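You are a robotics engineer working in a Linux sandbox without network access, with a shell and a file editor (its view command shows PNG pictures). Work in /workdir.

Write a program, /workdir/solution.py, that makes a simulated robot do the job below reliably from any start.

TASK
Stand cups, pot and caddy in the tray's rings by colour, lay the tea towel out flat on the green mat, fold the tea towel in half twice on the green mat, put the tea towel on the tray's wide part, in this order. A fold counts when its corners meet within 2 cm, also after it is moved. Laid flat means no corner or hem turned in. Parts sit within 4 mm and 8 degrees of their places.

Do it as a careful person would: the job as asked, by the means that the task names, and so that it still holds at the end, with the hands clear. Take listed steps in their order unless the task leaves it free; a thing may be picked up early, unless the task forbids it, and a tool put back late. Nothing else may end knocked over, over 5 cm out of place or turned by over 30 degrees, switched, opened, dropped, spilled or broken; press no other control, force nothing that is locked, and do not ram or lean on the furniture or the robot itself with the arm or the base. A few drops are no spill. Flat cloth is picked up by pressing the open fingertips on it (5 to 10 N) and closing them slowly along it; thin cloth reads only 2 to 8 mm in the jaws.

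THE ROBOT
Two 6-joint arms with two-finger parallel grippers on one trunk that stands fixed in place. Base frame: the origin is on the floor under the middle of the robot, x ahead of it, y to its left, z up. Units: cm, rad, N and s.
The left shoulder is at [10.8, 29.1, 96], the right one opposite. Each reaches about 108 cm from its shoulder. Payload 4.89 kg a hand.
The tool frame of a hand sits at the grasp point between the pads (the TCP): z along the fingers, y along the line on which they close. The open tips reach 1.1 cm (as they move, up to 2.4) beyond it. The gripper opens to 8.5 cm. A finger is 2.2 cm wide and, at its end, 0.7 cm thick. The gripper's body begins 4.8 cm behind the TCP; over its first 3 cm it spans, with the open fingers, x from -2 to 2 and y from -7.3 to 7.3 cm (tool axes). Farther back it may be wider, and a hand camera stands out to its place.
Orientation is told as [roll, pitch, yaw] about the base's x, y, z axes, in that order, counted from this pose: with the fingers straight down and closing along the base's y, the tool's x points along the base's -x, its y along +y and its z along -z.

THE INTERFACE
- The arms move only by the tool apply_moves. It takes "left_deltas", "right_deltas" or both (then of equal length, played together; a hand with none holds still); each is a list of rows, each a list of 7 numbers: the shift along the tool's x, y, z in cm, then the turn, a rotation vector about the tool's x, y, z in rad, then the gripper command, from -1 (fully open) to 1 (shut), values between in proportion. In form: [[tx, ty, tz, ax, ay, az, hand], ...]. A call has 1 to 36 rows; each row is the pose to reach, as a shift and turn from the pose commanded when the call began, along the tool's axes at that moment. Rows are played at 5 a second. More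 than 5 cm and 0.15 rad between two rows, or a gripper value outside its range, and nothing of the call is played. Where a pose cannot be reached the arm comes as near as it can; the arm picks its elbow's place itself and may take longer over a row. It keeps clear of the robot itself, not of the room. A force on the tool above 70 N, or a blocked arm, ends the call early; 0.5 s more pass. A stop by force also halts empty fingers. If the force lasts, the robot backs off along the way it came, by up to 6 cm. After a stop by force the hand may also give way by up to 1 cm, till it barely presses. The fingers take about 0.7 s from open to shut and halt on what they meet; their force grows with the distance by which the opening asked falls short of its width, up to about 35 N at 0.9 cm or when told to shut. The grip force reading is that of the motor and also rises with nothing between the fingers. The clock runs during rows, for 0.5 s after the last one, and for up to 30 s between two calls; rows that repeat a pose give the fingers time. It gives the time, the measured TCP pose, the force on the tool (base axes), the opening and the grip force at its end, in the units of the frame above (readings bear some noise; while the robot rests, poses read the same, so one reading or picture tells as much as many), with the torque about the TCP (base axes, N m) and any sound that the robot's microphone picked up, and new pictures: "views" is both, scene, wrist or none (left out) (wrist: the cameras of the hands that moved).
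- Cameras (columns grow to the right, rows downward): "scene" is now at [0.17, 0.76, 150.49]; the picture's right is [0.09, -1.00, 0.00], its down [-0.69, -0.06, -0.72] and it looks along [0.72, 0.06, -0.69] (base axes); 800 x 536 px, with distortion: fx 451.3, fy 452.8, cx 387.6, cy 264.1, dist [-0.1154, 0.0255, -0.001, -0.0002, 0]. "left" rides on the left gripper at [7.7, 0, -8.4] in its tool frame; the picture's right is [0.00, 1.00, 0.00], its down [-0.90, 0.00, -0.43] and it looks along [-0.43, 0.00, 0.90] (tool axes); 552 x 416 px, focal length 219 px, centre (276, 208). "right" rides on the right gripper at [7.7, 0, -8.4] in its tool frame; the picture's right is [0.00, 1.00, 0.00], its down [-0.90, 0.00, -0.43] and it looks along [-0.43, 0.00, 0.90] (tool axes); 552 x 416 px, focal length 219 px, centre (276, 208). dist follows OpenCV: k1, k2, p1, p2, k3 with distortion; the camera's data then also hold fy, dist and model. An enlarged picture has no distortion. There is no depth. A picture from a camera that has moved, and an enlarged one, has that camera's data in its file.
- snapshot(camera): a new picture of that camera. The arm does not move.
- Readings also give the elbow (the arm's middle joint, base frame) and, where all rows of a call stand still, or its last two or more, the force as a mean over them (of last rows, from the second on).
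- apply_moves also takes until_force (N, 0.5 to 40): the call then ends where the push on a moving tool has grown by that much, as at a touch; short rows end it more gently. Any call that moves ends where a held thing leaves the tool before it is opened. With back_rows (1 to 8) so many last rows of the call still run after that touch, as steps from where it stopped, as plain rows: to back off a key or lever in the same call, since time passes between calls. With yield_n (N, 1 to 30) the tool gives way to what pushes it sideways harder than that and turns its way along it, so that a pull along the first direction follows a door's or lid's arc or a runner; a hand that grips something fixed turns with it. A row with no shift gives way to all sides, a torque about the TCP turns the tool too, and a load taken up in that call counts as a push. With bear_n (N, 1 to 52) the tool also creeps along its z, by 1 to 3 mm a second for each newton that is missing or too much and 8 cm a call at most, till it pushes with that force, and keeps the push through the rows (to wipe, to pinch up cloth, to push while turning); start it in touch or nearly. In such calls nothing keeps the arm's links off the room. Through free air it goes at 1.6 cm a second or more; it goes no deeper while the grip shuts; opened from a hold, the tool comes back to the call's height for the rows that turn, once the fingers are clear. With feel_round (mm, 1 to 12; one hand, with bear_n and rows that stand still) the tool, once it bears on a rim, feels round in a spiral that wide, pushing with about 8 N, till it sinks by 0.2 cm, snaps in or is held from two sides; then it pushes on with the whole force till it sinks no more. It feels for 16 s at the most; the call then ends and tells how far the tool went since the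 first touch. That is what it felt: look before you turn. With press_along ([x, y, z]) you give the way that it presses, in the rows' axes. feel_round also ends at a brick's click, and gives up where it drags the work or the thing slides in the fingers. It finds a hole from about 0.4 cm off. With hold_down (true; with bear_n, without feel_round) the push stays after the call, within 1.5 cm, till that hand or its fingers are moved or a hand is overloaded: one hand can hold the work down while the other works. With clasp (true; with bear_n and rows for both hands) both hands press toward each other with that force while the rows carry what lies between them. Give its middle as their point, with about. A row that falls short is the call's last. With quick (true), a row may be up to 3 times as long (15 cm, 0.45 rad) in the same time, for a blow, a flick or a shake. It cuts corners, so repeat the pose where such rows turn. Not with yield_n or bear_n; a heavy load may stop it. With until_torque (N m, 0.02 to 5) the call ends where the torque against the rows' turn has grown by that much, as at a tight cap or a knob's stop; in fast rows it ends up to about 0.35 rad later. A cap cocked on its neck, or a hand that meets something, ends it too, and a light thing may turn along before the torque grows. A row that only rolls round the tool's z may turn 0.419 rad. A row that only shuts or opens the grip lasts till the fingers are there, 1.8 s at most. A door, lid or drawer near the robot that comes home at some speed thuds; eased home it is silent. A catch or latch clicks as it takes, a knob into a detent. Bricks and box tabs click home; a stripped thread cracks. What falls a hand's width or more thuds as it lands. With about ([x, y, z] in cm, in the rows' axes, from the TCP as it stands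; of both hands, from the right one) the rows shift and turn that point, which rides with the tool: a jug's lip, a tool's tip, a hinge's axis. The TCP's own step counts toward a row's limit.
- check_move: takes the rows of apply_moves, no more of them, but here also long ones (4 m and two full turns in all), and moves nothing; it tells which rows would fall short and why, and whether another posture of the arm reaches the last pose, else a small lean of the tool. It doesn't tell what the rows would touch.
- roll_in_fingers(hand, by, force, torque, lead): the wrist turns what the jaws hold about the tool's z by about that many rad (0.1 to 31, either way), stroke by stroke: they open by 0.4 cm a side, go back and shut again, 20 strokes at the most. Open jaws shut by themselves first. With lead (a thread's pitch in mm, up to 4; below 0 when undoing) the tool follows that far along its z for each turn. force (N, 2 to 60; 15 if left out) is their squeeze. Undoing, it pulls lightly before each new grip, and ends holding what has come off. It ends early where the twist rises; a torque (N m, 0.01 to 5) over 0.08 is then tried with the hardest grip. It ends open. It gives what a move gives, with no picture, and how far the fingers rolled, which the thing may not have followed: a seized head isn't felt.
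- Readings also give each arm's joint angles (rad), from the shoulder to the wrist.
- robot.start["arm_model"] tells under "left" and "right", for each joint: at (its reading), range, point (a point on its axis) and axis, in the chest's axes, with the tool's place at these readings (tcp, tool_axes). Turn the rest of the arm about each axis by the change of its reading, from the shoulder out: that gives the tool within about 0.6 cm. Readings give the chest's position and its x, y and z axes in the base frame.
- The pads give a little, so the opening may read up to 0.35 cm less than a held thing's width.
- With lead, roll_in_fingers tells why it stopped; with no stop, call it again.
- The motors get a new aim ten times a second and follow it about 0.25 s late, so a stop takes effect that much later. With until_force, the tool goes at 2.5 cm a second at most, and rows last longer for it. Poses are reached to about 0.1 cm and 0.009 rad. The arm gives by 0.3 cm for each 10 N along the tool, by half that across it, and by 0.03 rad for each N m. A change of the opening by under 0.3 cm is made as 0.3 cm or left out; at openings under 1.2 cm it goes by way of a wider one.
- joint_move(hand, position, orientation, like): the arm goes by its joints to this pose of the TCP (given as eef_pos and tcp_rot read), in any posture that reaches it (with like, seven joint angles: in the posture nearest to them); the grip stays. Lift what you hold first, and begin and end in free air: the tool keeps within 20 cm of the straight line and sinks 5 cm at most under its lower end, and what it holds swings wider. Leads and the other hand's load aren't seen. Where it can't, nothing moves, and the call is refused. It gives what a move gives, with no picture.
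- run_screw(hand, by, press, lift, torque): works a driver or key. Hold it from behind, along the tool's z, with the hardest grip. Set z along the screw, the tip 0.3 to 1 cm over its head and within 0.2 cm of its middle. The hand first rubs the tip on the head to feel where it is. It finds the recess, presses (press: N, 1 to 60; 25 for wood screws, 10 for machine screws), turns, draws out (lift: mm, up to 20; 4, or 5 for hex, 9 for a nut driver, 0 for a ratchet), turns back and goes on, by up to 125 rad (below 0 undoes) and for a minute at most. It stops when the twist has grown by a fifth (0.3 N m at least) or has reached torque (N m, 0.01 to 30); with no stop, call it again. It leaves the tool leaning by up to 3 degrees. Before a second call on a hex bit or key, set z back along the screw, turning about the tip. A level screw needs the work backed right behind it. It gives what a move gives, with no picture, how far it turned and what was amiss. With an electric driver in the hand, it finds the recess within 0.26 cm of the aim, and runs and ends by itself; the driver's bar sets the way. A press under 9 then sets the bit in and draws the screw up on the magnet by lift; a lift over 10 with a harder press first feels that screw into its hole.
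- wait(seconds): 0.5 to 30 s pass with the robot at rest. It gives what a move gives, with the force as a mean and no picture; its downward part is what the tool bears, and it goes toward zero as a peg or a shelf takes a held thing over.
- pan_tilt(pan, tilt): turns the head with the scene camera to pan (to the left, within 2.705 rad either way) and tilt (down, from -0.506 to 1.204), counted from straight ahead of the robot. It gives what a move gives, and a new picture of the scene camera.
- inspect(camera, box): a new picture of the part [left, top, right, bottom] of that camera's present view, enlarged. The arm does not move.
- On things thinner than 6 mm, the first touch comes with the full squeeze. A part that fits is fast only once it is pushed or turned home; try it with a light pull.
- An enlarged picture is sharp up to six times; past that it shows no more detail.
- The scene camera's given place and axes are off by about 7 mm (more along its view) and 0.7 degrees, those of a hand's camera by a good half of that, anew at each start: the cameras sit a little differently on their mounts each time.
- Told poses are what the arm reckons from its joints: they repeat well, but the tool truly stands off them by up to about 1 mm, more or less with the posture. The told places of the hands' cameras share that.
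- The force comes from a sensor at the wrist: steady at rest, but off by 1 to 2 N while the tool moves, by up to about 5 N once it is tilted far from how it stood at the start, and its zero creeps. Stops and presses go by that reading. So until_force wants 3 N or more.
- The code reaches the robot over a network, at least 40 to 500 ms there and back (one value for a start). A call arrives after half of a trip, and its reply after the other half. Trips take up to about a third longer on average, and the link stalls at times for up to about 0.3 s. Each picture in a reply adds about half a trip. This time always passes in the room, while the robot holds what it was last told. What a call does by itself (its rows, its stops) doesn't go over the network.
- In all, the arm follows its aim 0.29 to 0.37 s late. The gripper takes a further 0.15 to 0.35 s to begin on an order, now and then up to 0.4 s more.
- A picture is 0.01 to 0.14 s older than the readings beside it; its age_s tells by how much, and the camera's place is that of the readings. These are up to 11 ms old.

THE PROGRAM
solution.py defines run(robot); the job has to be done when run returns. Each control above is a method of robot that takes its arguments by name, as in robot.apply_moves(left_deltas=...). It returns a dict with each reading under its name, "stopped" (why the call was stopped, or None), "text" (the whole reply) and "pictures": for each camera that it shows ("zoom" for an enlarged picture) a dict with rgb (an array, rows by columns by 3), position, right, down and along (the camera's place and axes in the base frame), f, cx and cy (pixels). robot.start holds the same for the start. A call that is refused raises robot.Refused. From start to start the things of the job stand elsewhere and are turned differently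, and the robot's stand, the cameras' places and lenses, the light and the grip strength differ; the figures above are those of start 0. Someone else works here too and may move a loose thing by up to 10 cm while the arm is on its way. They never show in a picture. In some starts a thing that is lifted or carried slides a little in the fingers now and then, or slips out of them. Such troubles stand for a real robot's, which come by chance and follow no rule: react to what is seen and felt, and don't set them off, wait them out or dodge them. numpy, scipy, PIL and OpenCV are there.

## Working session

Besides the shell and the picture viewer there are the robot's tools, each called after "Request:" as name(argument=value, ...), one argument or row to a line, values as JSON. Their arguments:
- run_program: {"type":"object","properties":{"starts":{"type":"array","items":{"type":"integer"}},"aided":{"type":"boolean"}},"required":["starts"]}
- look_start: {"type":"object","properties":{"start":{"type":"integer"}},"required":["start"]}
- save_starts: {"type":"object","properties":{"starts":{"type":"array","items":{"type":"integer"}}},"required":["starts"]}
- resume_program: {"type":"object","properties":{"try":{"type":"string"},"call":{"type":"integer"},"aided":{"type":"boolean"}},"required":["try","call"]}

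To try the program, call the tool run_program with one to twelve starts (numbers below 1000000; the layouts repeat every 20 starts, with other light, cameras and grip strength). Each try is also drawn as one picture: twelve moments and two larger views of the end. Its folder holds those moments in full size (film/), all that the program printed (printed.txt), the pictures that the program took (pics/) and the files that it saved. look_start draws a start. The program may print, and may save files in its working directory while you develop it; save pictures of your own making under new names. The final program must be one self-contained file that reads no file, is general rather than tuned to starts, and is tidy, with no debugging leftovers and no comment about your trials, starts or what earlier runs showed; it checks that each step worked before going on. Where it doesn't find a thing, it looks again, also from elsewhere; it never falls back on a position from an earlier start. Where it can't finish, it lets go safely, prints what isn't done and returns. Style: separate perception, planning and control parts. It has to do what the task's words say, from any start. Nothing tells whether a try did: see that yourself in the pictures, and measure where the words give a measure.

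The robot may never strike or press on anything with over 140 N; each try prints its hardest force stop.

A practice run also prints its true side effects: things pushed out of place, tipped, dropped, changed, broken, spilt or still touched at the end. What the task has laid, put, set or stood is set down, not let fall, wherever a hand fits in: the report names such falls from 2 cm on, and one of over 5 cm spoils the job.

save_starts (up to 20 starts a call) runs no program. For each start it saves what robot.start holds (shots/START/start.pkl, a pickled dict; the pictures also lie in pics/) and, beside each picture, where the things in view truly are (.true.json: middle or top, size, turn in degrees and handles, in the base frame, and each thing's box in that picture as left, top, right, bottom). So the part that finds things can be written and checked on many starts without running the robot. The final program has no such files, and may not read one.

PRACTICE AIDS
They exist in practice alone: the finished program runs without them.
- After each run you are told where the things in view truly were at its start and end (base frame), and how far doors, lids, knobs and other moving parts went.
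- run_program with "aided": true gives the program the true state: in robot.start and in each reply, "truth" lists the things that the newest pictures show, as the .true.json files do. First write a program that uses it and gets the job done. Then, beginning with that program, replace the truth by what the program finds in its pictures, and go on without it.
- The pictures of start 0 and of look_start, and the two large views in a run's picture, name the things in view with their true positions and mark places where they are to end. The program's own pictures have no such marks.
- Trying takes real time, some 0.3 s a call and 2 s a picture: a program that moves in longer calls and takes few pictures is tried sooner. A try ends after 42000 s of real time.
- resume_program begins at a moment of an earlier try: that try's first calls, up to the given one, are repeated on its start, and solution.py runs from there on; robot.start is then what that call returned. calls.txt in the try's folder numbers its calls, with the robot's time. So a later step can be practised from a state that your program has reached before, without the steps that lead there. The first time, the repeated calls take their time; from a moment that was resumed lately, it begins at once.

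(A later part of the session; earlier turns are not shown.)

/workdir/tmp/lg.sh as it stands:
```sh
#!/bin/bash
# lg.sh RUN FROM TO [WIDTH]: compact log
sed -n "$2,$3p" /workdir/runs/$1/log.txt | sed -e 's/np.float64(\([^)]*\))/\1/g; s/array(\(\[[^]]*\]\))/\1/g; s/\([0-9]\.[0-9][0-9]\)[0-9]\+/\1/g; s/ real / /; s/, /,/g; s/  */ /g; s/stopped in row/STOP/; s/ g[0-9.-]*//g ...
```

```bash
cd /workdir; cat src/72_tea_set.py src/42_grasps.py
```

```text
# ======================================================================================
# The job: cups, pot and caddy into their rings
# ======================================================================================

@dataclass
class TeaSet:
    """The tray, the kind that each ring is meant for, and the things that were found."""
    tray: Tray
    kinds: list
    things: list
    towel_spots: np.ndarray

    def seated(self, ring):
        return next((thing for thing in self.things if thing.kind is self.kinds[ring]
                     and distance(thing.foot[:2], self.tray.seat(ring)[:2]) < 0.45), None)

    @property
    def loose(self):
        seated = [self.seated(ring) for ring in range(4)]
        return [thing for thing in self.things if thing not in seated]

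    def obstacles_for(self, thing):
        return Obstacles(self.tray, [other for other in self.things if other is not thing],
                         self.towel_spots)


def view_tray_side(rig, table, variant):
    """Views of the tray's side of the table from the head and from two places of the left hand."""
    low, high = table.tray_side
    middle = at_height([(low[0] + high[0]) / 2, table.left_y + 12], table.z)
    swing = 0.35 * (0, 1, -1)[variant % 3]
    rig.park(["left"])
    views = [rig.look("scene", at_height(list(itertools.product(
        (low[0] + 4, high[0] - 2), (table.left_y - 12, table.left_y + 42))), table.z))]
    for aside, yaw in ((8.0, swing - 0.5), (-8.0, swing + 0.5)):
        rig.go("left", rig.arms["left"].viewpoint(middle + (0, aside, 0), 38.0, yaw, 0.15))
        views.append(rig.look("left"))
    return views


def survey_tea_set(rig, table, variant, known=None):
    """Finds the tray and the things. Rings that things hide keep the kinds known before."""
    views = view_tray_side(rig, table, variant)
    tray, fit = refine_tray(views, known.tray, known.things) if known else (None, 0.0)
    tray = tray if fit > 0.5 else find_tray(views, *table.tray_side, table.z)
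    kinds = tray and (known.kinds if known else ring_kinds(views, tray))
    if not kinds:
        raise Trouble("the tray and its rings were not found")
    return TeaSet(tray, kinds, find_things(views, *table.tray_side, tray),
                  stripe_spots(views[0], *table.tray_side, table.z + 2.0))


def holds_thing(rig, kind):
    return rig.asked["left"] + 0.15 < rig.opening("left") < 2 * kind.radius + 0.2


def pick_up(rig, thing, grasp, table):
    """Looks at the thing from close by, grips it and lifts it to the carrying height."""
    width, rise = 2 * thing.kind.radius, (table.z + CARRY_HEIGHT - thing.foot[2]) * UP
    rig.preset(["left"], width + PICK_GAP)
    rig.go("left", grasp.pose(thing.foot + rise))
    view = rig.look("left")
    seen = refine_thing([view], thing, 1.0)
    if seen.score < 0.25 or colour_share([view], thing.kind, seen.foot[None])[0] < 0.15:
        raise Trouble(f"the {thing.kind.name} is no longer where it was")
    thing.foot = seen.foot
    if rig.go_until_touch("left", grasp.pose(thing.foot + 5.0 * UP), grasp.pose(thing.foot),
                          pace=0.5, force=6.0):
        raise Trouble(f"the fingers met something above the {thing.kind.name}")
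    rig.grip(["left"], width - SQUEEZE)
    if not holds_thing(rig, thing.kind):
        raise Trouble(f"the {thing.kind.name} is not between the fingers")
    rig.go("left", grasp.pose(thing.foot + rise), pace=2.0)


def sight_ring(rig, tea_set, thing, grasp):
    """Updates the tray's pose from the hand's camera; returns the held foot in tool axes."""
    view, pose = rig.look("left"), rig.pose("left")
    meant = Thing(thing.kind, pose.place_of(grasp.foot_in_hand))
    held = refine_thing([view], meant, 1.3, np.array([pose.axes[:, 1], UP]))
    held = held if held.score > 0.5 else meant
    others = [other for other in tea_set.things if other is not thing]
    tray, fit = refine_tray([view], tea_set.tray, others + [held], reach=0.6)
    if fit < 0.35:
        raise Trouble("the tray is no longer where it was")
    tea_set.tray = tray
    return (held.foot - pose.position) @ pose.axes


def lower_into_ring(rig, tea_set, thing, ring, grasp):
    """Steers the held thing over its ring by sight and lowers it till it stands on the floor."""
    def over_seat(height):
        return grasp.holding(in_hand, tea_set.tray.seat(ring) + height * UP)

    def on_floor():
        return rig.pose("left").place_of(in_hand)[2] < tea_set.tray.floor_z + 0.35

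    in_hand = grasp.foot_in_hand
    rig.go("left", over_seat(CARRY_HEIGHT - Tray.FLOOR), pace=STEADY)
    in_hand = sight_ring(rig, tea_set, thing, grasp)
    for _ in range(2):
        rig.go("left", over_seat(1.9), pace=1.5)
        in_hand = sight_ring(rig, tea_set, thing, grasp)
        rig.go_until_touch("left", over_seat(1.3), over_seat(-0.7), pace=0.2)
        if not on_floor():
            rig.feel_for_hole("left")
        if on_floor() and holds_thing(rig, thing.kind):
            return tea_set.tray.seat(ring)
    raise Trouble(f"the {thing.kind.name} does not go into its ring")


def let_go_of(rig, kind):
    rig.grip(["left"], 2 * kind.radius + RELEASE_GAP)
    rig.go("left", rig.pose("left").shifted((CARRY_HEIGHT - Tray.FLOOR) * UP), pace=2.0)


def put_back(rig, thing, grasp, table):
    above = grasp.pose(at_height(thing.foot, table.z + CARRY_HEIGHT))
    rig.rise(["left"], above.position[2])
    rig.go("left", above, pace=STEADY)
    rig.go_until_touch("left", grasp.pose(thing.foot - 0.5 * UP), pace=0.4)
    let_go_of(rig, thing.kind)


def fill_ring(rig, table, tea_set, ring):
    """Brings the handiest loose thing of the ring's kind into the ring."""
    kind, arm = tea_set.kinds[ring], rig.arms["left"]
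    plans = [(*plan_carry(arm, thing, tea_set.tray.seat(ring), tea_set.obstacles_for(thing)), thing)
             for thing in tea_set.loose if thing.kind is kind]
    cost, at_pick, at_ring, thing = min(plans, key=lambda plan: plan[0], default=(math.inf,) * 4)
    if cost == math.inf:
        raise Trouble(f"no {kind.name} was found within reach")
    pick_up(rig, thing, at_pick, table)
    try:
        thing.foot = lower_into_ring(rig, tea_set, thing, ring, at_ring)
    except Trouble:
        if holds_thing(rig, kind):
            put_back(rig, thing, at_pick, table)
        raise
    let_go_of(rig, kind)


def seat_tea_set(rig, table, tea_set=None):
    """Fills the rings until a fresh look shows each thing in its own; returns that look."""
    for attempt in range(10):
        try:
            tea_set = survey_tea_set(rig, table, attempt, tea_set)
            empty = [ring for ring in ring_order(rig.arms["left"], tea_set.tray)
                     if not tea_set.seated(ring)]
            if not empty:
                return tea_set
            for ring in empty:
                fill_ring(rig, table, tea_set, ring)
        except Trouble as trouble:
            print(f"Looking again: {trouble}.")
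            rig.grip(["left"], min(max(rig.opening("left"), 2 * CUP.radius) + RELEASE_GAP, FULLY_OPEN))
        rig.rise(["left"], table.z + 22)
        rig.preset(["left"], FULLY_OPEN)
    raise Trouble("not all of the cups, pot and caddy could be stood in their rings")


# ======================================================================================
# Planning: how to hold a round thing on its way to a ring
# ======================================================================================

PAD_POINT = np.array([0.0, 0.0, 0.9])
CARRY_HEIGHT = 7.2
PICK_GAP, RELEASE_GAP, SQUEEZE = 1.6, 0.6, 0.7


@dataclass
class Grasp:
    """Jaws round an upright thing, leaned about their closing line so that it stays upright."""
    yaw: float
    lean: float
    lift: float = 0.0

    @property
    def foot_in_hand(self):
        """Where the thing's foot is meant to be, in tool axes."""
        sine, cosine = math.sin(self.lean), math.cos(self.lean)
        height = 1.95 + self.lift + cosine + FINGER_HALF_WIDTH * abs(sine)
        return PAD_POINT + height * np.array([sine, 0.0, cosine])

    def holding(self, tool_point, place):
        return Pose.placing(tool_point, place, self.yaw, self.lean * heading(self.yaw))

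    def pose(self, foot):
        return self.holding(self.foot_in_hand, foot)


class Obstacles:
    """What stands on the table: the tray, upright things and the heaped towel."""

    def __init__(self, tray, things, towel_spots):
        self.tray = tray
        self.posts = np.array([[*thing.foot[:2], thing.kind.radius, thing.foot[2] + thing.kind.height]
                               for thing in things]).reshape(-1, 4)
        self.soft_posts = np.array([[*spot, 1.5, tray.table_z + 5.0]
                                    for spot in towel_spots]).reshape(-1, 4)

    @staticmethod
    def room(aside, above):
        return np.hypot(np.maximum(aside, 0), np.maximum(above, 0)) + np.minimum(
            np.maximum(aside, above), 0)

    def room_to_posts(self, posts, centres, radii):
        aside = np.linalg.norm(centres[:, None, :2] - posts[:, :2], axis=2) - posts[:, 2]
        room = self.room(aside, centres[:, 2:] - posts[:, 3]) - radii[:, None]
        return room.min(initial=math.inf)

    def leave_room_for(self, pinch):
        """Whether a hand that pinches cloth is clear of the things and of the tray's walls."""
        centres, radii = hand_shape(pinch.opening)
        room = max(-self.tray.footprint.margin(pinch.spot), self.tray.wide_part.margin(pinch.spot))
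        return (room > pinch.opening / 2 + 1.3
                and self.room_to_posts(self.posts, pinch.pose.place_of(centres), radii) > 0.5)

    def crowding(self, pose, shape):
        """A cost for how near the hand comes to anything; infinite where it would touch."""
        centres, radii = pose.place_of(shape[0]), shape[1]
        heights = centres[:, 2] - self.tray.table_z
        to_tray = self.room(-self.tray.footprint.margin(centres), heights - Tray.HEIGHT)
        to_things = self.room_to_posts(self.posts, centres, radii)
        to_flats = (np.minimum(to_tray, heights) - radii).min()
        if min(to_things, to_flats) < 0.25:
            return math.inf
        return (0.5 / min(to_things, 1.8) + 0.1 / min(to_flats, 0.6)
                + 0.15 * max(0.0, -self.room_to_posts(self.soft_posts, centres, radii)))


def plan_carry(arm, thing, goal, obstacles):
    """The cheapest way to bring a thing to a goal: cost, grasp at its place, grasp at the goal."""
    def options(foot, gap, lean, lift):
        shape = hand_shape(2 * thing.kind.radius + gap)
        rise = (obstacles.tray.table_z + CARRY_HEIGHT - foot[2]) * UP
        for yaw in np.arange(-3.2, 3.2, 0.16):
            grasp = Grasp(yaw, lean, lift)
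            pose = grasp.pose(foot)
            if arm.reaches(pose.shifted(rise), 1.5) and arm.reaches(pose, 1.5):
                cost = obstacles.crowding(pose, shape) + 0.04 * abs(yaw)
                if cost < math.inf:
                    yield cost, grasp

    best = (math.inf, None, None)
    for lean, lift in sorted(itertools.product(np.arange(-0.9, 0.91, 0.1), (0.0, 0.6)),
                             key=lambda pair: abs(pair[0])):
        extra = 1.2 * lean ** 2 + 0.5 * lift
        if extra < best[0]:
            ends = itertools.product(options(thing.foot, PICK_GAP, lean, lift),
                                     options(goal, RELEASE_GAP, lean, lift))
            plans = [(extra + a + b + 0.06 * abs(pick.yaw - place.yaw), pick, place)
                     for (a, pick), (b, place) in ends]
            best = min(plans + [best], key=lambda plan: plan[0])
    return best


def ring_order(arm, tray):
    """The rings along their row from the far end on, so that the hand needn't reach over any."""
    far_first = distance(tray.seat(0), arm.base) > distance(tray.seat(3), arm.base)
    return (0, 1, 2, 3) if far_first else (3, 2, 1, 0)
```

```bash
cd /workdir; cat src/24_outlines.py src/26_things.py
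```

```text
# ======================================================================================
# Perception: matching the outlines of known shapes to a picture's edges
# ======================================================================================

class Edges:
    """The colour edges of a view, blurred to about `grain` cm at the distance of `near`."""

    def __init__(self, view, near, grain):
        self.view = view
        self.pixels_per_cm = view.focal[0] / distance(view.position, near)
        blur = max(0.8, grain * self.pixels_per_cm)
        smooth = cv2.GaussianBlur(np.log(view.rgb + 25.0), (0, 0), max(0.8, blur / 2))
        dx, dy = (cv2.Sobel(smooth, cv2.CV_32F, *order) for order in ((1, 0), (0, 1)))
        tensor = np.dstack([(dx * dx + dy * dy).sum(axis=2), (dx * dx - dy * dy).sum(axis=2),
                            2 * (dx * dy).sum(axis=2)])
        self.tensor = cv2.GaussianBlur(tensor, (0, 0), blur / 2)
        noise = 1.5 * np.median(self.tensor[..., 0]) + 1e-4
        self.direction = np.float32(self.tensor[..., 1:] / (self.tensor[..., :1] + noise))

    def normals(self, points, tangents):
        step = self.view.project(points + 0.05 * tangents)[0] - self.view.project(points)[0]
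        step /= np.maximum(np.linalg.norm(step, axis=-1, keepdims=True), 1e-9)
        return np.stack([-step[..., 1], step[..., 0]], axis=-1)

    @staticmethod
    def doubled(normals):
        x, y = normals[..., 0], normals[..., 1]
        return np.stack([x * x - y * y, 2 * x * y], axis=-1)

    def agreement(self, points, tangents, shifts):
        """For each shift of an outline: summed edge agreement, and how many points are seen."""
        wanted = self.doubled(self.normals(points, tangents))
        found, seen = self.view.sample(self.direction, points + shifts[:, None])
        return ((found * wanted).sum(axis=-1) * seen).sum(axis=-1), seen.sum(axis=-1)

    def nearest(self, points, tangents, reach):
        """The strongest edge within reach across each outline point: pixel, normal, weight."""
        pixels, seen = self.view.project(points)
        normals = self.normals(points, tangents)
        offsets = np.linspace(-1, 1, 25) * max(reach * self.pixels_per_cm, 1.5)
        lines = np.float32(pixels[:, None] + offsets[:, None] * normals[:, None])
        wanted = self.doubled(normals)[:, None]
        across = (cv2.remap(self.tensor, lines, None, cv2.INTER_CUBIC)[..., 1:] * wanted).sum(-1)
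        aligned = (cv2.remap(self.direction, lines, None, cv2.INTER_LINEAR) * wanted).sum(-1)
        peaks = (across >= np.roll(across, 1, axis=1)) & (across >= np.roll(across, -1, axis=1))
        peaks[:, [0, -1]] = False
        merit = peaks * np.maximum(across, 0) ** 0.25 * (1.2 - (offsets / offsets[-1]) ** 2)
        rows, best = np.arange(len(points)), np.argmax(merit, axis=1)
        weights = np.maximum(aligned[rows, best], 0) * peaks[rows, best] * seen
        return lines[rows, best], normals, weights


def best_agreement(edge_maps, outline_in, shifts):
    """Mean agreement (-1 to 1) of an outline over several views, for each shift."""
    total, count = np.zeros(len(shifts)), np.zeros(len(shifts))
    for edges in edge_maps:
        points, tangents = outline_in(edges.view)
        if len(points):
            agreement, seen = edges.agreement(points, tangents, shifts)
            total += agreement / len(points)
            count += seen / len(points)
    return total / np.maximum(count, 0.6 * len(edge_maps))


def fit_outline(edge_maps, outline_in, moved, pose, reaches):
    """Refines a pose. outline_in(view, pose) gives the outline's points and tangents there,
    and moved(points, pose, change) the same points after a small change of the pose."""
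    pose = np.array(pose, float)
    for reach in reaches:
        matches = []
        for edges in edge_maps:
            points, tangents = outline_in(edges.view, pose)
            if len(points):
                matches.append((edges, points, *edges.nearest(points, tangents, reach)))

        def misfits(change):
            parts = [weights / edges.pixels_per_cm * (normals * (
                edges.view.project(moved(points, pose, change))[0] - pixels)).sum(axis=1)
                for edges, points, pixels, normals, weights in matches]
            return np.concatenate(parts + [0.02 * change])

        pose = pose + optimize.least_squares(misfits, np.zeros(len(pose)), loss="cauchy",
                                             f_scale=reach / 4).x
    return pose


def circle(centre, radius, count):
    """Points and tangents of a level circle."""
    angles = np.arange(count) * 2 * math.pi / count
    outward = at_height(np.stack([np.cos(angles), np.sin(angles)], axis=1), 0.0)
    return centre + radius * outward, np.cross(UP, outward)


def silhouette(view, foot, profile, count):
    """Points and tangents along the outer outline of a convex, upright, round body."""
    cloud = np.concatenate([circle(foot + z * UP, radius, 48)[0] for z, radius in profile])
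    local = (cloud - view.position) @ view.axes
    if local[:, 2].min() < 1:
        return np.zeros((0, 3)), np.zeros((0, 3))
    flat = np.float32(1000 * local[:, :2] / local[:, 2:])
    order = cv2.convexHull(flat, returnPoints=False)[:, 0]
    order = np.append(order, order[0])
    travelled = np.r_[0, np.cumsum(np.linalg.norm(np.diff(flat[order], axis=0), axis=1))]
    stations = (np.arange(count) + 0.5) * travelled[-1] / count
    piece = np.searchsorted(travelled, stations) - 1
    share = (stations - travelled[piece]) / np.diff(travelled)[piece]
    steps = np.diff(cloud[order], axis=0)[piece]
    return (cloud[order[piece]] + share[:, None] * steps,
            steps / np.linalg.norm(steps, axis=1, keepdims=True))


def joined(outlines):
    return tuple(np.concatenate(part) for part in zip(*outlines))


def square_of_shifts(reach, step):
    line = np.arange(-reach, reach + step / 2, step)
    return at_height(np.array(list(itertools.product(line, line))), 0.0)


# ======================================================================================
# Perception: cups, pot, caddy and tray
# ======================================================================================

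@dataclass(frozen=True)
class Kind:
    """A round thing: its body's profile and the level circles seen on it, as (height, radius)."""
    name: str
    count: int
    has_colour: object
    profile: tuple
    circles: tuple
    height: float

    @property
    def radius(self):
        return max(radius for _, radius in self.profile)

    def outline(self, view, foot):
        return joined([silhouette(view, foot, self.profile, 40)]
                      + [circle(foot + z * UP, radius, round(8 * radius) + 4)
                         for z, radius in self.circles])


CUP = Kind("cup", 2, is_green, ((0, 2.05), (0.6, 2.22), (2, 2.65), (3.5, 2.76), (5.13, 2.8)),
           ((5.13, 2.8), (5.13, 2.48)), 5.2)
POT = Kind("pot", 1, is_white, ((0, 2.33), (0.8, 2.55), (1.7, 2.68), (2.6, 2.72), (4.24, 2.62)),
           ((4.24, 2.62), (5.45, 0.61)), 5.7)
CADDY = Kind("caddy", 1, is_red, ((0, 2.33), (4.9, 2.45), (5.68, 2.45)), ((5.68, 2.45),), 5.7)
KINDS = (CUP, POT, CADDY)


@dataclass(eq=False)
class Thing:
    kind: Kind
    foot: np.ndarray
    score: float = 0.0


@dataclass
class Tray:
    """The tray; `yaw` points from its rings to its wide part."""
    centre: np.ndarray
    yaw: float
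    table_z: float

    HALF, WALL, HEIGHT, FLOOR = 14.2, 0.6, 1.95, 0.6
    RING_ROW, RING_PITCH, RING_HEIGHT, RING_RADII = 10.16, 6.8, 1.32, (2.51, 2.96)
    DIVIDER = (6.17, 6.67)

    @property
    def floor_z(self):
        return self.table_z + self.FLOOR

    @property
    def footprint(self):
        return Rectangle(self.centre, heading(self.yaw), 2 * self.HALF, 2 * self.HALF)

    @property
    def wide_part(self):
        inner, divider = self.HALF - self.WALL, self.DIVIDER[0]
        return Rectangle(self.centre + (inner - divider) / 2 * heading(self.yaw),
                         left_of(heading(self.yaw)), 2 * inner, inner + divider)

    def seat(self, ring):
        """The middle of a ring's floor."""
        ahead = heading(self.yaw)
        return at_height(self.centre - self.RING_ROW * ahead
                         + (ring - 1.5) * self.RING_PITCH * left_of(ahead), self.floor_z)

    def ground_at(self, xy):
        return self.floor_z if self.footprint.margin(xy) > 0 else self.table_z

    def outline(self, fine=True):
        """The top edges of rings and walls, or only their middle lines."""
        def edges_of(pair):
            return pair if fine else [np.mean(pair)]

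        ahead = at_height(heading(self.yaw), 0.0)
        aside = np.cross(UP, ahead)
        top = at_height(self.centre, self.table_z + self.HEIGHT)
        parts = [circle(self.seat(ring) + (self.RING_HEIGHT - self.FLOOR) * UP, radius, 24)
                 for ring in range(4) for radius in edges_of(self.RING_RADII)]
        walls = [(sign * offset * out, run) for out, run in ((ahead, aside), (aside, ahead))
                 for sign in (-1, 1) for offset in edges_of((self.HALF - self.WALL, self.HALF))]
        walls += [(-offset * ahead, aside) for offset in edges_of(self.DIVIDER)]
        stations = np.linspace(-12, 12, 14)[:, None]
        parts += [(top + middle + stations * run, np.tile(run, (14, 1))) for middle, run in walls]
        return joined(parts)


def hidden_by(view, points, things):
    """Which points lie behind any of the things, as a camera sees them."""
    hidden = np.zeros(len(points), bool)
    for thing in things:
        for z in np.arange(0.0, thing.kind.height + 0.6, 1.0) + thing.foot[2]:
            share = (z - points[:, 2]) / (view.position[2] - points[:, 2])
            crossing = points[:, :2] + share[:, None] * (view.position[:2] - points[:, :2])
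            near = np.linalg.norm(crossing - thing.foot[:2], axis=1) < thing.kind.radius + 0.3
            hidden |= near & (share > 0)
    return hidden


def refine_tray(views, tray, things=(), reach=0.8):
    """The tray's exact pose near a guess, and how well it fits (0 to 1)."""
    def posed(pose):
        return Tray(pose[:2], pose[2] / 10, tray.table_z)

    def outline_in(view, pose):
        points, tangents = posed(pose).outline()
        shown = ~hidden_by(view, points, things) & view.project(points)[1]
        return points[shown], tangents[shown]

    def moved(points, pose, change):
        pivot = at_height(pose[:2], 0.0)
        return (points - pivot) @ turn(change[2] / 10 * UP).T + pivot + at_height(change, 0.0)

    def best_near(edge_maps, pose, span, step):
        shifts, options = square_of_shifts(span, step), []
        for twist in np.arange(-span, span + step / 2, step):
            scores = best_agreement(edge_maps, lambda view: outline_in(view, pose + twist * UP),
                                    shifts)
            options.append((scores.max(), pose + shifts[np.argmax(scores)] + twist * UP))
        return max(options, key=lambda option: option[0])

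    edge_maps = [Edges(view, at_height(tray.centre, tray.table_z), 0.05) for view in views]
    pose = best_near(edge_maps, np.r_[tray.centre, 10 * tray.yaw], reach, 0.1)[1]
    pose = fit_outline(edge_maps, outline_in, moved, pose, (0.18, 0.12))
    return posed(pose), best_near(edge_maps, pose, 0.0, 1.0)[0]


def find_tray(views, low, high, z):
    """The tray within a region, or None."""
    tops = [TopView(view, low, high, z + 1.2, 0.5) for view in views]
    wood = np.mean([np.float32(is_wood(top.rgb) & top.seen) for top in tops], axis=0)
    inside, around = disc(27), disc(42) - np.pad(disc(36), 6)
    density = (cv2.filter2D(wood, -1, inside / inside.sum(), borderType=cv2.BORDER_CONSTANT)
               - cv2.filter2D(wood, -1, around / around.sum(), borderType=cv2.BORDER_CONSTANT) / 2)
    centre = tops[0].place(np.unravel_index(np.argmax(density), density.shape))
    edge_maps = [Edges(view, at_height(centre, z), 0.4) for view in views]
    shifts, options = square_of_shifts(4.0, 0.5), []
    for yaw in np.radians(np.arange(0, 360, 3)):
        outline = Tray(centre, yaw, z).outline(fine=False)
        scores = best_agreement(edge_maps, lambda view: outline, shifts)
        options.append((scores.max(), Tray(centre + shifts[np.argmax(scores), :2], yaw, z)))
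    tray, fit = refine_tray(views, max(options, key=lambda option: option[0])[1])
    return tray if fit > 0.35 else None


def ring_kinds(views, tray):
    """The kind of thing whose colour each ring's floor has; None if they don't make the set."""
    votes = np.zeros((4, len(KINDS)))
    for view, ring in itertools.product(views, range(4)):
        colours, seen = view.sample(view.rgb, tray.seat(ring) + square_of_shifts(1.0, 0.5))
        votes[ring] += [(kind.has_colour(colours) & seen).sum() for kind in KINDS]
    kinds = [KINDS[index] for index in np.argmax(votes, axis=1)]
    return kinds if all(kinds.count(kind) == kind.count for kind in KINDS) else None


def colour_share(views, kind, feet):
    """How much of the flank has the kind's colour, if such a thing stood at each foot."""
    matching, shown = np.zeros(len(feet)), np.zeros(len(feet))
    for view in views:
        facing = at_height(view.position - feet, 0.0)
        facing /= np.linalg.norm(facing, axis=1, keepdims=True)
        aside = np.cross(UP, facing)
        spots = np.array([feet + 1.6 * facing + step * aside + z * UP
                          for step in (-1.2, 0.0, 1.2) for z in (2.0, 3.3)])
        colours, seen = view.sample(view.rgb, spots)
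        matching += (kind.has_colour(colours) & seen).sum(axis=0)
        shown += seen.sum(axis=0)
    return matching / np.maximum(shown, 6)


def refine_thing(views, thing, reach, plane=np.eye(3)[:2]):
    """A thing's exact place near a guess, with how well it fits (0 to 1).

    It is looked for along the two directions of plane: over the table, unless told otherwise.
    """
    kind, shifts = thing.kind, square_of_shifts(reach, 0.1)[:, :2] @ plane
    edge_maps = [Edges(view, thing.foot, 0.06) for view in views]
    scores = best_agreement(edge_maps, lambda view: kind.outline(view, thing.foot), shifts)
    foot = fit_outline(edge_maps, kind.outline,
                       lambda points, _, change: points + plane @ change @ plane,
                       thing.foot + shifts[np.argmax(scores)], (0.2, 0.12))
    score = best_agreement(edge_maps, lambda view: kind.outline(view, foot), np.zeros((1, 3)))
    return Thing(kind, foot, float(score[0]))


def search_kind(views, kind, low, high, tray):
    """Places in a region where a thing of this kind seems to stand, the likeliest first."""
    block = 4.8
    edge_maps = [Edges(view, at_height((low + high) / 2, tray.table_z), 0.22) for view in views]
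    shifts, candidates = square_of_shifts(block / 2, 0.3), []
    for xy in itertools.product(*(np.arange(a + block / 2, b, block) for a, b in zip(low, high))):
        middle = at_height(xy, tray.ground_at(xy))
        likely = shifts[colour_share(views, kind, middle + shifts) > 0.45]
        if len(likely):
            scores = best_agreement(edge_maps, lambda view: kind.outline(view, middle), likely)
            candidates.append(Thing(kind, middle + likely[np.argmax(scores)], scores.max()))
    found = []
    for rough in apart(candidates)[:kind.count + 3]:
        foot = at_height(rough.foot, tray.ground_at(rough.foot))
        found.append(refine_thing(views, Thing(kind, foot), 0.5))
    return [thing for thing in apart(found) if thing.score > 0.3]


def apart(things):
    """The things by falling score, without those that overlap a better one."""
    kept = []
    for thing in sorted(things, key=lambda thing: -thing.score):
        if all(distance(thing.foot[:2], other.foot[:2]) > 4.5 for other in kept):
            kept.append(thing)
    return kept


def find_things(views, low, high, tray):
    """The cups, pot and caddy that stand in a region; some may be missing."""
    found = apart(thing for kind in KINDS for thing in search_kind(views, kind, low, high, tray))
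    return [thing for kind in KINDS
            for thing in [other for other in found if other.kind is kind][:kind.count]]
```

```bash
cd /workdir; tmp/lg.sh 023_start40 1 175 200 | grep -v "pic \|calibrate_mount"
```

```text
WALL 13:00:43
VARIANT 6 f1 4.3 f2 6.0 lean2 0.95
 1 5 t 2.2 n6 l [47.96,62.04,103.96] [-0. 0. 0.] F[0.1,-0.3,0.0] w8.51 r [59.94,-14.99,108.06] [-0. 0. 0.] F[-0.2,0.1,-0.2] w8.51 
 3 16 t 5.3 n10 l [47.99,61.98,104.08] [0. 0. 0.] F[0.0,0.2,-0.3] w8.51 r [50.06,-50.03,103.93] [0. 0. 0.] F[-0.1,0.0,0.4] w8.51 
 5 29 t 9.6 n15 r [85.2,-26.07,74.33] [-0. 0.01 0. ] F[-1.5,-0.5,3.7] w3.04 STOP 15 (right hand): the force on the tool passed its limit
PRINT Looking again: STOP 15 (right hand): the force on the tool passed its limit at 71 N (the readings are from after the stop); the commanded pose is now the measured one.
 6 38 t 12.9 n12 r [85.26,-26.04,103.95] [-0. 0.01 0. ] F[-0.2,-0.3,-0.2] w3.04 
 7 44 t 15.1 n7 l [47.99,62.0,103.98] [0. 0. 0.] F[-0.1,0.2,0.1] w8.51 r [68.02,-35.0,107.93] [ 0. -0. 0.] F[0.0,-0.4,0.1] w3.04 
 9 51 t 17.6 n7 l [47.98,61.99,103.99] [0. 0. 0.] F[-0.2,0.4,-0.3] w8.51 r [50.0,-50.01,104.13] [-0. 0. 0.] F[-0.2,-0.2,0.5] w3.04 
 10 56 t 19.0 n0 
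 12 67 t 23.1 n13 r [77.84,-24.08,78.76] [-0. 0. 0.] F[-0.2,-0.4,0.8] w3.04 
 13 75 t 26.8 n36 r [77.88,-24.11,74.33] [-0. 0. 0.] F[-0.6,0.0,2.0] w3.04 STOP 15 (right hand): the force on the tool changed by as mu
 14 82 t 29.0 n7 r [77.81,-24.08,87.03] [-0. 0. 0.] F[-0.2,0.0,0.0] w3.04 
 > touch_table 72.02
 15 95 t 33.1 n16 l [77.14,6.77,100.41] [0. 0.15 1.1 ] F[0.2,1.0,0.2] w8.51 r [75.25,-23.13,100.33] [-0. 0.15 1.1 ] F[0.4,-0.9,-1.0] w8.51 
 18 108 t 36.7 n11 l [67.67,0.92,92.87] [-0.01 -0.4 0.41] F[-0.5,-0.1,0.4] w8.51 r [65.84,-28.99,92.92] [ 0. -0.4 0.4] F[-1.3,0.7,0.5] w8.51 
 21 117 t 39.6 n8 l [72.38,4.29,108.19] [ 0. -0. 0.] F[0.0,0.2,-0.2] w8.51 r [70.51,-25.41,108.18] [-0. 0. 0.] F[-0.3,0.0,0.0] w8.51 
 24 128 t 43.4 n11 l [76.35,3.48,102.53] [-0.01 0.1 -1.11] F[-0.1,-0.4,-0.3] w8.51 r [74.54,-26.51,102.5] [-0. 0.1 -1.1] F[-0.4,0.0,0.9] w8.51 
 27 139 t 48.0 n16 l [47.85,61.87,104.06] [0. 0. 0.] F[0.4,-0.3,0.1] w8.51 r [50.02,-49.97,103.81] [ 0.01 -0. 0. ] F[0.1,0.0,-0.1] w8.51 
STAGE seat_tea_set after call 28
 29 149 t 50.0 n1 l [48.02,62.03,103.99] [ 0. -0.01 -0. ] F[0.1,0.2,-0.2] w8.51 
 31 159 t 53.5 n12 l [84.1,34.68,99.77] [ 0. -0.14 -0.5 ] F[-0.5,1.3,0.6] w8.51 
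 33 167 t 56.8 n11 l [84.04,12.98,100.01] [-0.01 -0.15 0.5 ] F[-0.2,0.6,0.0] w8.51 
 > refine_tray ([95.15,37.51],0.92,'err [ 0.15 -0.09] -0.6')
 > survey_tea_set [('cup',[75.85,15.76,72.02],0.81,'err [0.05 0.06 0.02] tilt 0'),('cup',[94.53,15.76,72.02],0.79,'err [ 0.13 -0.04 0.02] tilt 0'),('pot',[65.97,18.6 ,72.02],0.55,'err [-0.03 0. 0.02] 
 > plan_carry (1.09,Grasp(yaw=2.66e-15,lean=0.39,lift=0.0),Grasp(yaw=2.66e-15,lean=0.39,lift=0.0))
 35 227 t 71.0 n8 l [84.81,15.78,83.38] [ 0. -0.39 -0. ] F[-0.4,-0.2,1.2] w6.53 
 > refine_thing caddy [85.2 15.79 72.02] from [85.22 15.73 72.02] 0.91 err [0. 0.09 0.02] tilt 0
 37 240 t 75.8 n18 l [84.93,15.79,76.14] [ 0. -0.4 -0. ] F[-0.3,0.6,1.8] w6.53 
 38 246 t 78.1 n1 l [84.93,15.79,76.15] [ 0. -0.4 -0. ] F[-0.3,0.2,1.8] w4.86 
 39 254 t 80.1 n6 l [84.83,15.83,83.32] [-0.01 -0.4 0. ] F[-0.5,0.4,-0.1] w4.86 
 40 268 t 84.0 n15 l [104.93,47.66,83.41] [ 0. -0.4 0.01] F[-0.4,0.2,0.3] w4.86 
 > refine_thing caddy [105.28 47.66 79.34] from [105.28 47.67 79.28] 0.8 err [0.08 0.06 0.04] tilt 0
 > refine_tray ([95.07,37.55],0.91,'err [ 0.07 -0.05] -0.6')
 42 280 t 86.5 n6 l [105.04,47.6,78.61] [ 0. -0.4 -0. ] F[-0.3,0.5,0.7] w4.86 
 > refine_thing caddy [105.39 47.69 74.53] from [105.39 47.61 74.48] 0.86 err [0.09 0.09 0.03] tilt 0
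 > refine_tray ([95.08,37.57],0.91,'err [ 0.08 -0.03] -0.5')
 44 296 t 90.7 n17 l [105.04,47.5,76.72] [ 0. -0.4 -0. ] F[-0.4,0.5,1.7] w4.86 STOP 15 (left hand): the force on the tool changed by as muc
 45 301 t 92.2 n1 l [105.04,47.5,76.72] [ 0. -0.4 -0. ] F[-0.6,0.6,1.1] w5.47 
 46 307 t 94.2 n6 l [105.06,47.5,83.3] [ 0. -0.4 -0. ] F[-0.3,0.2,0.2] w5.47 
 > plan_carry (0.90,Grasp(yaw=2.66e-15,lean=0.09,lift=0.0),Grasp(yaw=2.66e-15,lean=0.09,lift=0.0))
 47 322 t 99.0 n13 l [65.91,18.53,83.36] [-0.01 -0.1 0. ] F[0.4,0.8,0.1] w7.07 
 > refine_thing pot [66.05 18.6 72.02] from [65.97 18.6 72.02] 0.62 err [ 0.05 -0. 0.02] tilt 0
 49 335 t 103.8 n18 l [65.95,18.56,75.95] [ 0. -0.1 0. ] F[0.2,0.9,0.5] w7.07 
 50 342 t 105.9 n1 l [65.95,18.56,75.95] [ 0. -0.1 0. ] F[0.3,0.5,0.7] w5.38 
 51 348 t 107.6 n6 l [65.91,18.67,82.56] [ 0. -0.1 0. ] F[0.0,0.4,-0.1] w4.74 STOP 6 (left hand): the held thing left the tool; the comman
PRINT Looking again: STOP 6 (left hand): the held thing left the tool; the commanded pose is now the measured one.
 52 351 t 109.1 n1 l [65.92,18.67,82.58] [ 0. -0.1 0. ] F[0.1,0.5,-0.2] w6.21 
 53 356 t 111.1 n6 l [65.94,18.7,94.05] [ 0. -0.1 0. ] F[0.2,0.6,0.1] w6.21 
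 54 363 t 114.5 n12 l [47.99,61.99,103.96] [-0. -0. -0.] F[0.2,-0.2,0.0] w8.51 
 56 374 t 118.2 n12 l [83.43,32.72,99.75] [ 0.01 -0.15 -0.15] F[-0.4,0.5,0.4] w8.51 
 58 384 t 121.5 n11 l [85.21,11.42,99.97] [ 0. -0.15 0.85] F[-0.2,0.7,-0.4] w8.51 
 > refine_tray ([95.14,37.5 ],0.88,'err [ 0.14 -0.1 ] -0.6')
 > survey_tea_set [('cup',[94.55,15.73,72.02],0.83,'err [ 0.15 -0.07 0.02] tilt 0'),('cup',[75.83,15.72,72.02],0.8,'err [0.03 0.02 0.02] tilt 0'),('pot',[66.04,18.38,72.02],0.52,'err [0.14 0.08 0.02] 
 > plan_carry (0.90,Grasp(yaw=2.66e-15,lean=0.09,lift=0.0),Grasp(yaw=2.66e-15,lean=0.09,lift=0.0))
 60 415 t 131.9 n9 l [66.04,18.43,83.11] [ 0. -0.1 0. ] F[0.5,0.2,0.8] w7.01 
 > refine_thing pot [66.02 18.36 72.02] from [66.04 18.38 72.02] 0.6 err [0.12 0.06 0.02] tilt 0
 62 426 t 136.7 n18 l [65.98,18.3,75.97] [-0.01 -0.1 0. ] F[-0.1,0.7,0.7] w7.01 
 63 434 t 138.8 n1 l [65.98,18.3,75.99] [-0.01 -0.1 0. ] F[0.1,0.7,2.8] w5.31 
 64 443 t 140.9 n6 l [65.9,18.33,83.1] [-0.01 -0.09 0. ] F[0.1,0.5,-1.6] w5.31 
 65 461 t 145.1 n17 l [98.65,47.48,83.46] [ 0. -0.1 0. ] F[-0.3,0.1,-0.9] w5.28 
 > refine_thing pot [98.74 47.56 78.87] from [98.74 47.49 79.51] 0.6 err [0.14 0.06 0.07] tilt 0
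 > refine_tray ([95.08,37.58],0.92,'err [ 0.08 -0.02] -0.6')
 67 469 t 147.4 n5 l [98.52,47.68,79.09] [ 0. -0.1 0. ] F[-0.1,0.5,-0.5] w5.28 
 > refine_thing pot [98.61 47.67 74.49] from [98.61 47.69 75.14] 0.75 err [ 0.11 -0.03 -0.01] tilt 0
 > refine_tray ([95.05,37.53],0.95,'err [ 0.05 -0.07] -0.5')
 69 484 t 151.4 n16 l [98.49,47.7,77.22] [ 0. -0.1 0. ] F[-0.7,0.6,1.2] w5.28 STOP 14 (left hand): the force on the tool changed by as muc
 70 489 t 152.8 n1 l [98.42,47.68,77.2] [ 0. -0.1 -0.01] F[-0.2,0.3,0.5] w6.11 
 71 493 t 154.9 n6 l [98.43,47.69,83.75] [ 0. -0.1 -0.01] F[-0.3,0.7,-0.4] w6.11 
 > plan_carry (1.04,Grasp(yaw=0.32,lean=0.09,lift=0.0),Grasp(yaw=0.48,lean=0.09,lift=0.0))
 > plan_carry (1.02,Grasp(yaw=0.48,lean=-2.22e-16,lift=0.0),Grasp(yaw=0.48,lean=-2.22e-16,lift=0.0))
 72 508 t 160.4 n11 l [76.02,15.66,83.26] [0. 0. 0.48] F[0.1,0.7,-0.1] w7.2 
 > refine_thing cup [75.86 15.78 72.02] from [75.83 15.72 72.02] 0.89 err [0.06 0.08 0.02] tilt 0
 74 520 t 165.1 n18 l [75.89,15.72,75.84] [-0. -0. 0.48] F[0.5,0.8,0.5] w7.2 
 75 525 t 166.8 n1 l [75.89,15.72,75.86] [-0. -0. 0.48] F[0.2,0.6,0.4] w5.44 
 76 533 t 168.8 n6 l [75.81,15.82,82.99] [0. 0. 0.48] F[0.0,0.5,-1.7] w5.44 
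 77 546 t 170.9 n14 l [82.59,29.35,83.05] [-0.01 0. 0.48] F[-0.1,0.2,-0.5] w4.96 STOP 7 (left hand): the held thing left the tool; the comman
PRINT Looking again: STOP 7 (left hand): the held thing left the tool; the commanded pose is now the measured one.
 78 554 t 172.3 n1 l [82.59,29.36,83.05] [-0.01 0. 0.48] F[-0.1,0.0,-0.2] w6.24 
 79 560 t 174.4 n6 l [82.58,29.37,94.05] [-0.01 0. 0.48] F[-0.1,0.4,-0.4] w6.24 
 80 567 t 177.8 n13 l [47.97,62.02,103.9] [ 0. -0. 0.] F[0.0,0.1,0.2] w8.51 
 82 579 t 181.3 n12 l [85.24,35.98,99.95] [-0. -0.15 -0.85] F[-0.1,1.0,0.9] w8.51 
 84 589 t 184.7 n11 l [83.35,14.96,99.99] [-0. -0.15 0.15] F[0.1,0.7,0.5] w8.51 
 > refine_tray ([95.15,37.52],0.91,'err [ 0.15 -0.08] -0.5')
 > survey_tea_set [('cup',[94.59,15.76,72.02],0.8,'err [ 0.19 -0.04 0.02] tilt 0'),('cup',[84.2 ,46.88,72.62],0.34,'err [ 9.7 23.08 0.62] tilt 90'),('pot',[98.61,47.71,72.62],0.84,'err [0.21 0.01 0.02
 > plan_carry (1.04,Grasp(yaw=0.32,lean=0.09,lift=0.0),Grasp(yaw=0.48,lean=0.09,lift=0.0))
 > plan_carry (1.06,Grasp(yaw=0.96,lean=-2.22e-16,lift=0.0),Grasp(yaw=0.48,lean=-2.22e-16,lift=0.0))
 86 628 t 196.0 n7 l [94.53,15.73,83.28] [-0.01 -0.1 0.32] F[-0.3,0.4,0.4] w7.23 
 > refine_thing cup [94.54 15.82 72.02] from [94.59 15.76 72.02] 0.77 err [0.14 0.02 0.02] tilt 0
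 88 641 t 200.8 n18 l [94.46,15.84,75.95] [ 0. -0.1 0.32] F[-0.1,0.4,0.5] w7.23 
 89 646 t 202.7 n1 l [94.45,15.85,75.97] [ 0. -0.1 0.32] F[-0.5,0.1,0.8] w5.47 
 90 653 t 204.5 n6 l [94.48,15.74,82.86] [ 0. -0.1 0.32] F[-0.5,0.9,-0.4] w4.86 STOP 6 (left hand): the held thing left the tool; the comman
PRINT Looking again: STOP 6 (left hand): the held thing left the tool; the commanded pose is now the measured one.
 91 657 t 205.9 n1 l [94.48,15.74,82.86] [ 0. -0.1 0.32] F[-0.3,0.5,-0.4] w6.21 
 92 662 t 208.0 n6 l [94.29,15.82,94.02] [-0.05 -0.17 0.33] F[-0.2,0.7,-0.1] w6.21 
 93 671 t 212.0 n16 l [48.1,62.07,104.02] [-0. 0. -0.] F[0.2,0.1,-0.3] w8.48 
 95 680 t 215.7 n12 l [83.93,34.5,99.79] [ 0. -0.15 -0.5 ] F[-0.4,1.1,0.3] w8.48 
 97 688 t 219.1 n11 l [84.03,13.03,100.04] [-0. -0.15 0.5 ] F[-0.1,0.8,-0.1] w8.48 
 > refine_tray ([95.14,37.53],0.91,'err [ 0.14 -0.07] -0.6')
 > survey_tea_set [('cup',[94.6 ,15.52,72.02],0.81,'err [ 0.1 -0.08 0.02] tilt 0'),('cup',[83.83,46.01,72.62],0.35,'err [ 9.33 22.21 0.62] tilt 90'),('pot',[98.64,47.71,72.62],0.88,'err [0.24 0.01 0.0
 > plan_carry (1.04,Grasp(yaw=0.32,lean=0.09,lift=0.0),Grasp(yaw=0.48,lean=0.09,lift=0.0))
 > plan_carry (1.02,Grasp(yaw=0.48,lean=-2.22e-16,lift=0.0),Grasp(yaw=0.48,lean=-2.22e-16,lift=0.0))
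 99 721 t 230.8 n10 l [83.77,46.05,83.1] [0. 0. 0.48] F[0.0,0.1,-0.2] w7.2 
 > refine_thing cup [83.26 45.96 72.62] from [83.83 46.01 72.62] 0.51 err [ 8.76 22.16 0.62] tilt 90
PRINT Looking again: the cup is no longer where it was.
101 727 t 232.3 n1 l [83.77,46.04,83.09] [0. 0. 0.48] F[0.2,0.1,-0.2] w7.81 
102 733 t 234.4 n6 l [83.72,46.03,94.03] [0. 0. 0.48] F[0.0,0.5,-1.0] w7.81 
103 740 t 237.4 n11 l [47.93,61.94,103.87] [-0. -0.01 -0. ] F[0.5,0.4,-0.2] w8.48 
105 750 t 241.1 n12 l [83.41,32.61,99.72] [ 0.01 -0.15 -0.15] F[-0.4,1.0,0.4] w8.48 
107 761 t 244.4 n11 l [85.2,11.47,100.02] [ 0. -0.15 0.85] F[-0.6,0.4,-0.5] w8.48 
 > refine_tray ([95.16,37.51],0.89,'err [ 0.16 -0.09] -0.5')
 > survey_tea_set [('cup',[94.65,15.52,72.02],0.83,'err [ 0.15 -0.08 0.02] tilt 0'),('cup',[89.71,45.69,72.62],0.4,'err [15.21 21.89 0.62] tilt 90'),('pot',[98.63,47.73,72.62],0.83,'err [0.23 0.03 0.0
 > plan_carry (1.62,Grasp(yaw=0.32,lean=0.09,lift=0.0),Grasp(yaw=0.80,lean=0.09,lift=0.0))
 > plan_carry (1.01,Grasp(yaw=0.48,lean=-2.22e-16,lift=0.0),Grasp(yaw=0.48,lean=-2.22e-16,lift=0.0))
109 788 t 253.3 n11 l [89.7,45.69,83.11] [-0. -0. 0.48] F[0.0,-0.1,0.1] w7.2 
 > refine_thing cup [90.24 46.29 72.62] from [89.71 45.69 72.62] 0.52 err [15.74 22.49 0.62] tilt 90
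PRINT Looking again: the cup is no longer where it was.
111 793 t 255.1 n1 l [89.74,45.73,83.1] [-0. -0. 0.48] F[0.1,-0.1,0.1] w7.81 
112 797 t 257.1 n6 l [89.72,45.68,93.98] [-0. -0. 0.48] F[0.2,0.6,-0.9] w7.81 
113 808 t 260.4 n12 l [48.06,62.03,104.06] [-0. 0. -0.] F[0.5,0.4,0.0] w8.48 
115 818 t 263.9 n12 l [85.29,36.11,99.95] [ 0. -0.15 -0.85] F[0.0,1.3,0.4] w8.48 
117 827 t 267.2 n11 l [83.37,14.92,99.89] [ 0.01 -0.15 0.15] F[-0.4,0.7,0.1] w8.48 
 > refine_tray ([95.16,37.54],0.89,'err [ 0.16 -0.06] -0.5')
 > survey_tea_set [('cup',[94.56,15.5 ,72.02],0.82,'err [ 0.06 -0.1 0.02] tilt 0'),('cup',[84.18,46.9 ,72.62],0.32,'err [ 9.68 23.1 0.62] tilt 90'),('pot',[98.61,47.74,72.62],0.84,'err [0.21 0.04 0.02
 > plan_carry (1.04,Grasp(yaw=0.32,lean=0.09,lift=0.0),Grasp(yaw=0.48,lean=0.09,lift=0.0))
 > plan_carry (1.07,Grasp(yaw=0.96,lean=-2.22e-16,lift=0.0),Grasp(yaw=0.48,lean=-2.22e-16,lift=0.0))
119 855 t 276.2 n7 l [94.47,15.37,83.23] [-0. -0.1 0.31] F[-0.2,0.5,0.4] w7.2 
 > refine_thing cup [94.58 15.61 72.02] from [94.56 15.5 72.02] 0.82 err [0.08 0.01 0.02] tilt 0
121 870 t 281.0 n18 l [94.58,15.61,75.95] [ 0. -0.1 0.32] F[-0.1,0.3,0.1] w7.2 
```

```bash
cd /workdir; tmp/lg.sh 023_start21 18 80 220 | grep -v "pic \|calibrate_mount"; grep -h "left the tool" runs/02[0-3]*/printed.txt | wc -l; for f in runs/02[0-3]*/log.txt; do n=$(grep -c "left the tool" $f); [ $n -gt 0 ] && echo $f $n; done
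```

```text
 17 88 t 31.4 n11 l [70.51,4.52,100.59] [ 0. 0.1 -1.1] F[-0.2,0.0,0.2] w8.51 r [69.24,-26.58,100.54] [-0. 0.1 -1.1] F[-0.3,0.3,0.0] w8.51 
 20 101 t 35.8 n15 l [48.18,62.07,104.06] [ 0. 0. -0.] F[0.0,-0.4,0.1] w8.51 r [50.08,-50.03,103.85] [ 0.01 -0. 0.01] F[0.5,0.6,0.1] w8.51 
STAGE seat_tea_set after call 21
 22 109 t 37.7 n1 l [48.02,62.0,104.01] [ 0. 0. -0.] F[-0.1,-0.2,0.3] w8.51 
 24 118 t 40.9 n10 l [73.95,34.43,100.17] [-0. -0.15 -0.5 ] F[-0.4,0.5,-0.3] w8.51 
 26 129 t 44.2 n11 l [73.89,12.97,100.02] [ 0. -0.15 0.51] F[0.0,0.9,-0.3] w8.51 
 > refine_tray ([89.14,35.26],0.93,'err [ 0.04 -0.14] 0.1')
 > survey_tea_set [('cup',[64.23,16.4 ,72.04],0.79,'err [0.03 0. 0.04] tilt 0'),('cup',[93.22,14.96,72.04],0.78,'err [ 0.02 -0.14 0.04] tilt 0'),('pot',[52.95,20.66,72.04],0.63,'err [-0.05 -0.04 0.04] tilt 0'),('caddy',[
 > plan_carry (0.88,Grasp(yaw=2.66e-15,lean=-2.22e-16,lift=0.0),Grasp(yaw=2.66e-15,lean=-2.22e-16,lift=0.0))
 > plan_carry (0.90,Grasp(yaw=2.66e-15,lean=0.09,lift=0.0),Grasp(yaw=2.66e-15,lean=0.09,lift=0.0))
 28 184 t 58.1 n7 l [64.26,16.4,83.05] [-0. 0. -0.01] F[0.1,-0.1,0.3] w7.23 
 > refine_thing cup [64.23 16.4 72.04] from [64.23 16.4 72.04] 0.88 err [ 0.03 -0. 0.04] tilt 0
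 30 199 t 62.9 n18 l [64.3,16.37,75.91] [-0. -0.01 0.01] F[0.1,-0.3,0.5] w7.23 
 31 208 t 65.2 n1 l [64.29,16.36,75.93] [-0. -0.01 0.01] F[0.3,-0.2,0.4] w5.47 
 32 218 t 67.4 n6 l [64.27,16.38,83.05] [ 0. 0.01 -0. ] F[-0.4,0.2,-1.3] w5.47 
 33 227 t 69.8 n8 l [78.79,25.28,83.13] [0. 0. 0.01] F[-0.8,-0.2,-1.0] w5.47 
 > refine_thing cup [78.79 25.25 79.24] from [78.79 25.29 79.28] 0.57 err [ 0.09 -0.05 0.04] tilt 0
 > refine_tray ([89.15,35.28],0.95,'err [ 0.05 -0.12] 0.0')
 35 237 t 72.3 n6 l [78.8,25.28,78.39] [ 0. 0. -0.] F[-0.2,-0.2,-0.1] w5.47 
 > refine_thing cup [78.79 25.25 74.53] from [78.79 25.29 74.54] 0.67 err [ 0.09 -0.05 0.13] tilt 1
 > refine_tray ([89.14,35.28],0.95,'err [ 0.04 -0.12] -0.0')
 37 250 t 76.3 n16 l [78.86,25.27,76.57] [-0. 0. 0.] F[-0.5,0.0,0.9] w5.47 STOP 14 (left hand): the force on the tool changed by as muc
 38 254 t 77.8 n1 l [78.86,25.26,76.57] [-0. 0. 0.] F[-0.6,0.1,0.4] w6.27 
 39 259 t 79.8 n6 l [78.82,25.26,83.11] [-0. 0. 0.] F[-0.2,0.0,-0.5] w6.27 
 > plan_carry (0.99,Grasp(yaw=-1.11,lean=0.09,lift=0.0),Grasp(yaw=-1.11,lean=0.09,lift=0.0))
 40 271 t 84.1 n11 l [93.17,15.02,83.31] [ 0. -0.1 -1.12] F[-0.4,0.5,0.3] w7.3 
 > refine_thing cup [93.2 14.94 72.04] from [93.22 14.96 72.04] 0.85 err [-0. -0.16 0.04] tilt 0
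 42 284 t 88.9 n18 l [93.16,15.03,75.97] [ 0. -0.1 -1.12] F[-0.5,0.2,0.5] w7.23 
 43 291 t 91.2 n1 l [93.16,15.04,76.0] [ 0. -0.1 -1.12] F[-0.9,0.5,3.3] w5.47 
 44 300 t 93.2 n6 l [93.17,15.06,83.13] [-0.01 -0.1 -1.12] F[-0.2,0.3,-1.4] w5.47 
 45 310 t 96.1 n10 l [78.96,32.18,83.21] [ 0. -0.1 -1.12] F[-0.4,0.2,-1.3] w5.47 
 > refine_thing cup [78.92 32.06 79.34] from [79.01 32.1 79.26] 0.66 err [ 0.02 -0.14 0.14] tilt 0
 > refine_tray ([89.15,35.26],0.95,'err [ 0.05 -0.14] -0.1')
 47 320 t 98.6 n6 l [79.03,32.17,78.38] [ 0. -0.1 -1.12] F[-0.4,0.1,-0.7] w5.47 
 > refine_thing cup [78.97 32.04 74.48] from [79.08 32.09 74.43] 0.68 err [-0.03 -0.16 0.08] tilt 0
 > refine_tray ([89.15,35.24],0.96,'err [ 0.05 -0.16] -0.1')
 49 335 t 102.5 n16 l [78.97,32.15,76.61] [ 0. -0.1 -1.13] F[0.0,0.0,1.0] w5.47 STOP 14 (left hand): the force on the tool changed by as muc
 50 341 t 104.1 n1 l [78.97,32.15,76.61] [ 0. -0.1 -1.13] F[-0.2,0.4,0.4] w6.14 
 51 346 t 106.2 n6 l [78.93,32.14,83.18] [ 0. -0.1 -1.13] F[-0.2,0.4,-0.4] w6.14 
 > plan_carry (0.97,Grasp(yaw=0.96,lean=-2.22e-16,lift=0.0),Grasp(yaw=0.96,lean=-2.22e-16,lift=0.0))
 52 360 t 112.1 n18 l [53.05,20.69,83.1] [0. 0. 0.96] F[0.4,0.5,-0.2] w7.07 
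 > refine_thing pot [52.98 20.62 72.04] from [52.95 20.66 72.04] 0.75 err [-0.02 -0.08 0.04] tilt 0
 54 372 t 116.9 n18 l [52.94,20.55,75.86] [0. 0. 0.97] F[-0.4,0.4,0.4] w7.07 
 55 377 t 119.0 n1 l [52.94,20.55,75.87] [0. 0. 0.97] F[0.0,0.4,0.5] w5.41 
 56 386 t 120.9 n6 l [52.92,20.6,83.06] [ 0. -0.01 0.96] F[-0.4,0.2,-0.3] w4.8 STOP 6 (left hand): the held thing left the tool; the comman
17
runs/020_start0/log.txt 2
runs/020_start12/log.txt 2
runs/020_start15/log.txt 8
runs/022_start25/log.txt 1
runs/022_start26/log.txt 2
runs/023_start21/log.txt 2
runs/023_start24/log.txt 3
runs/023_start29/log.txt 2
runs/023_start40/log.txt 6
runs/023_start51/log.txt 1
runs/023_start59/log.txt 7
```

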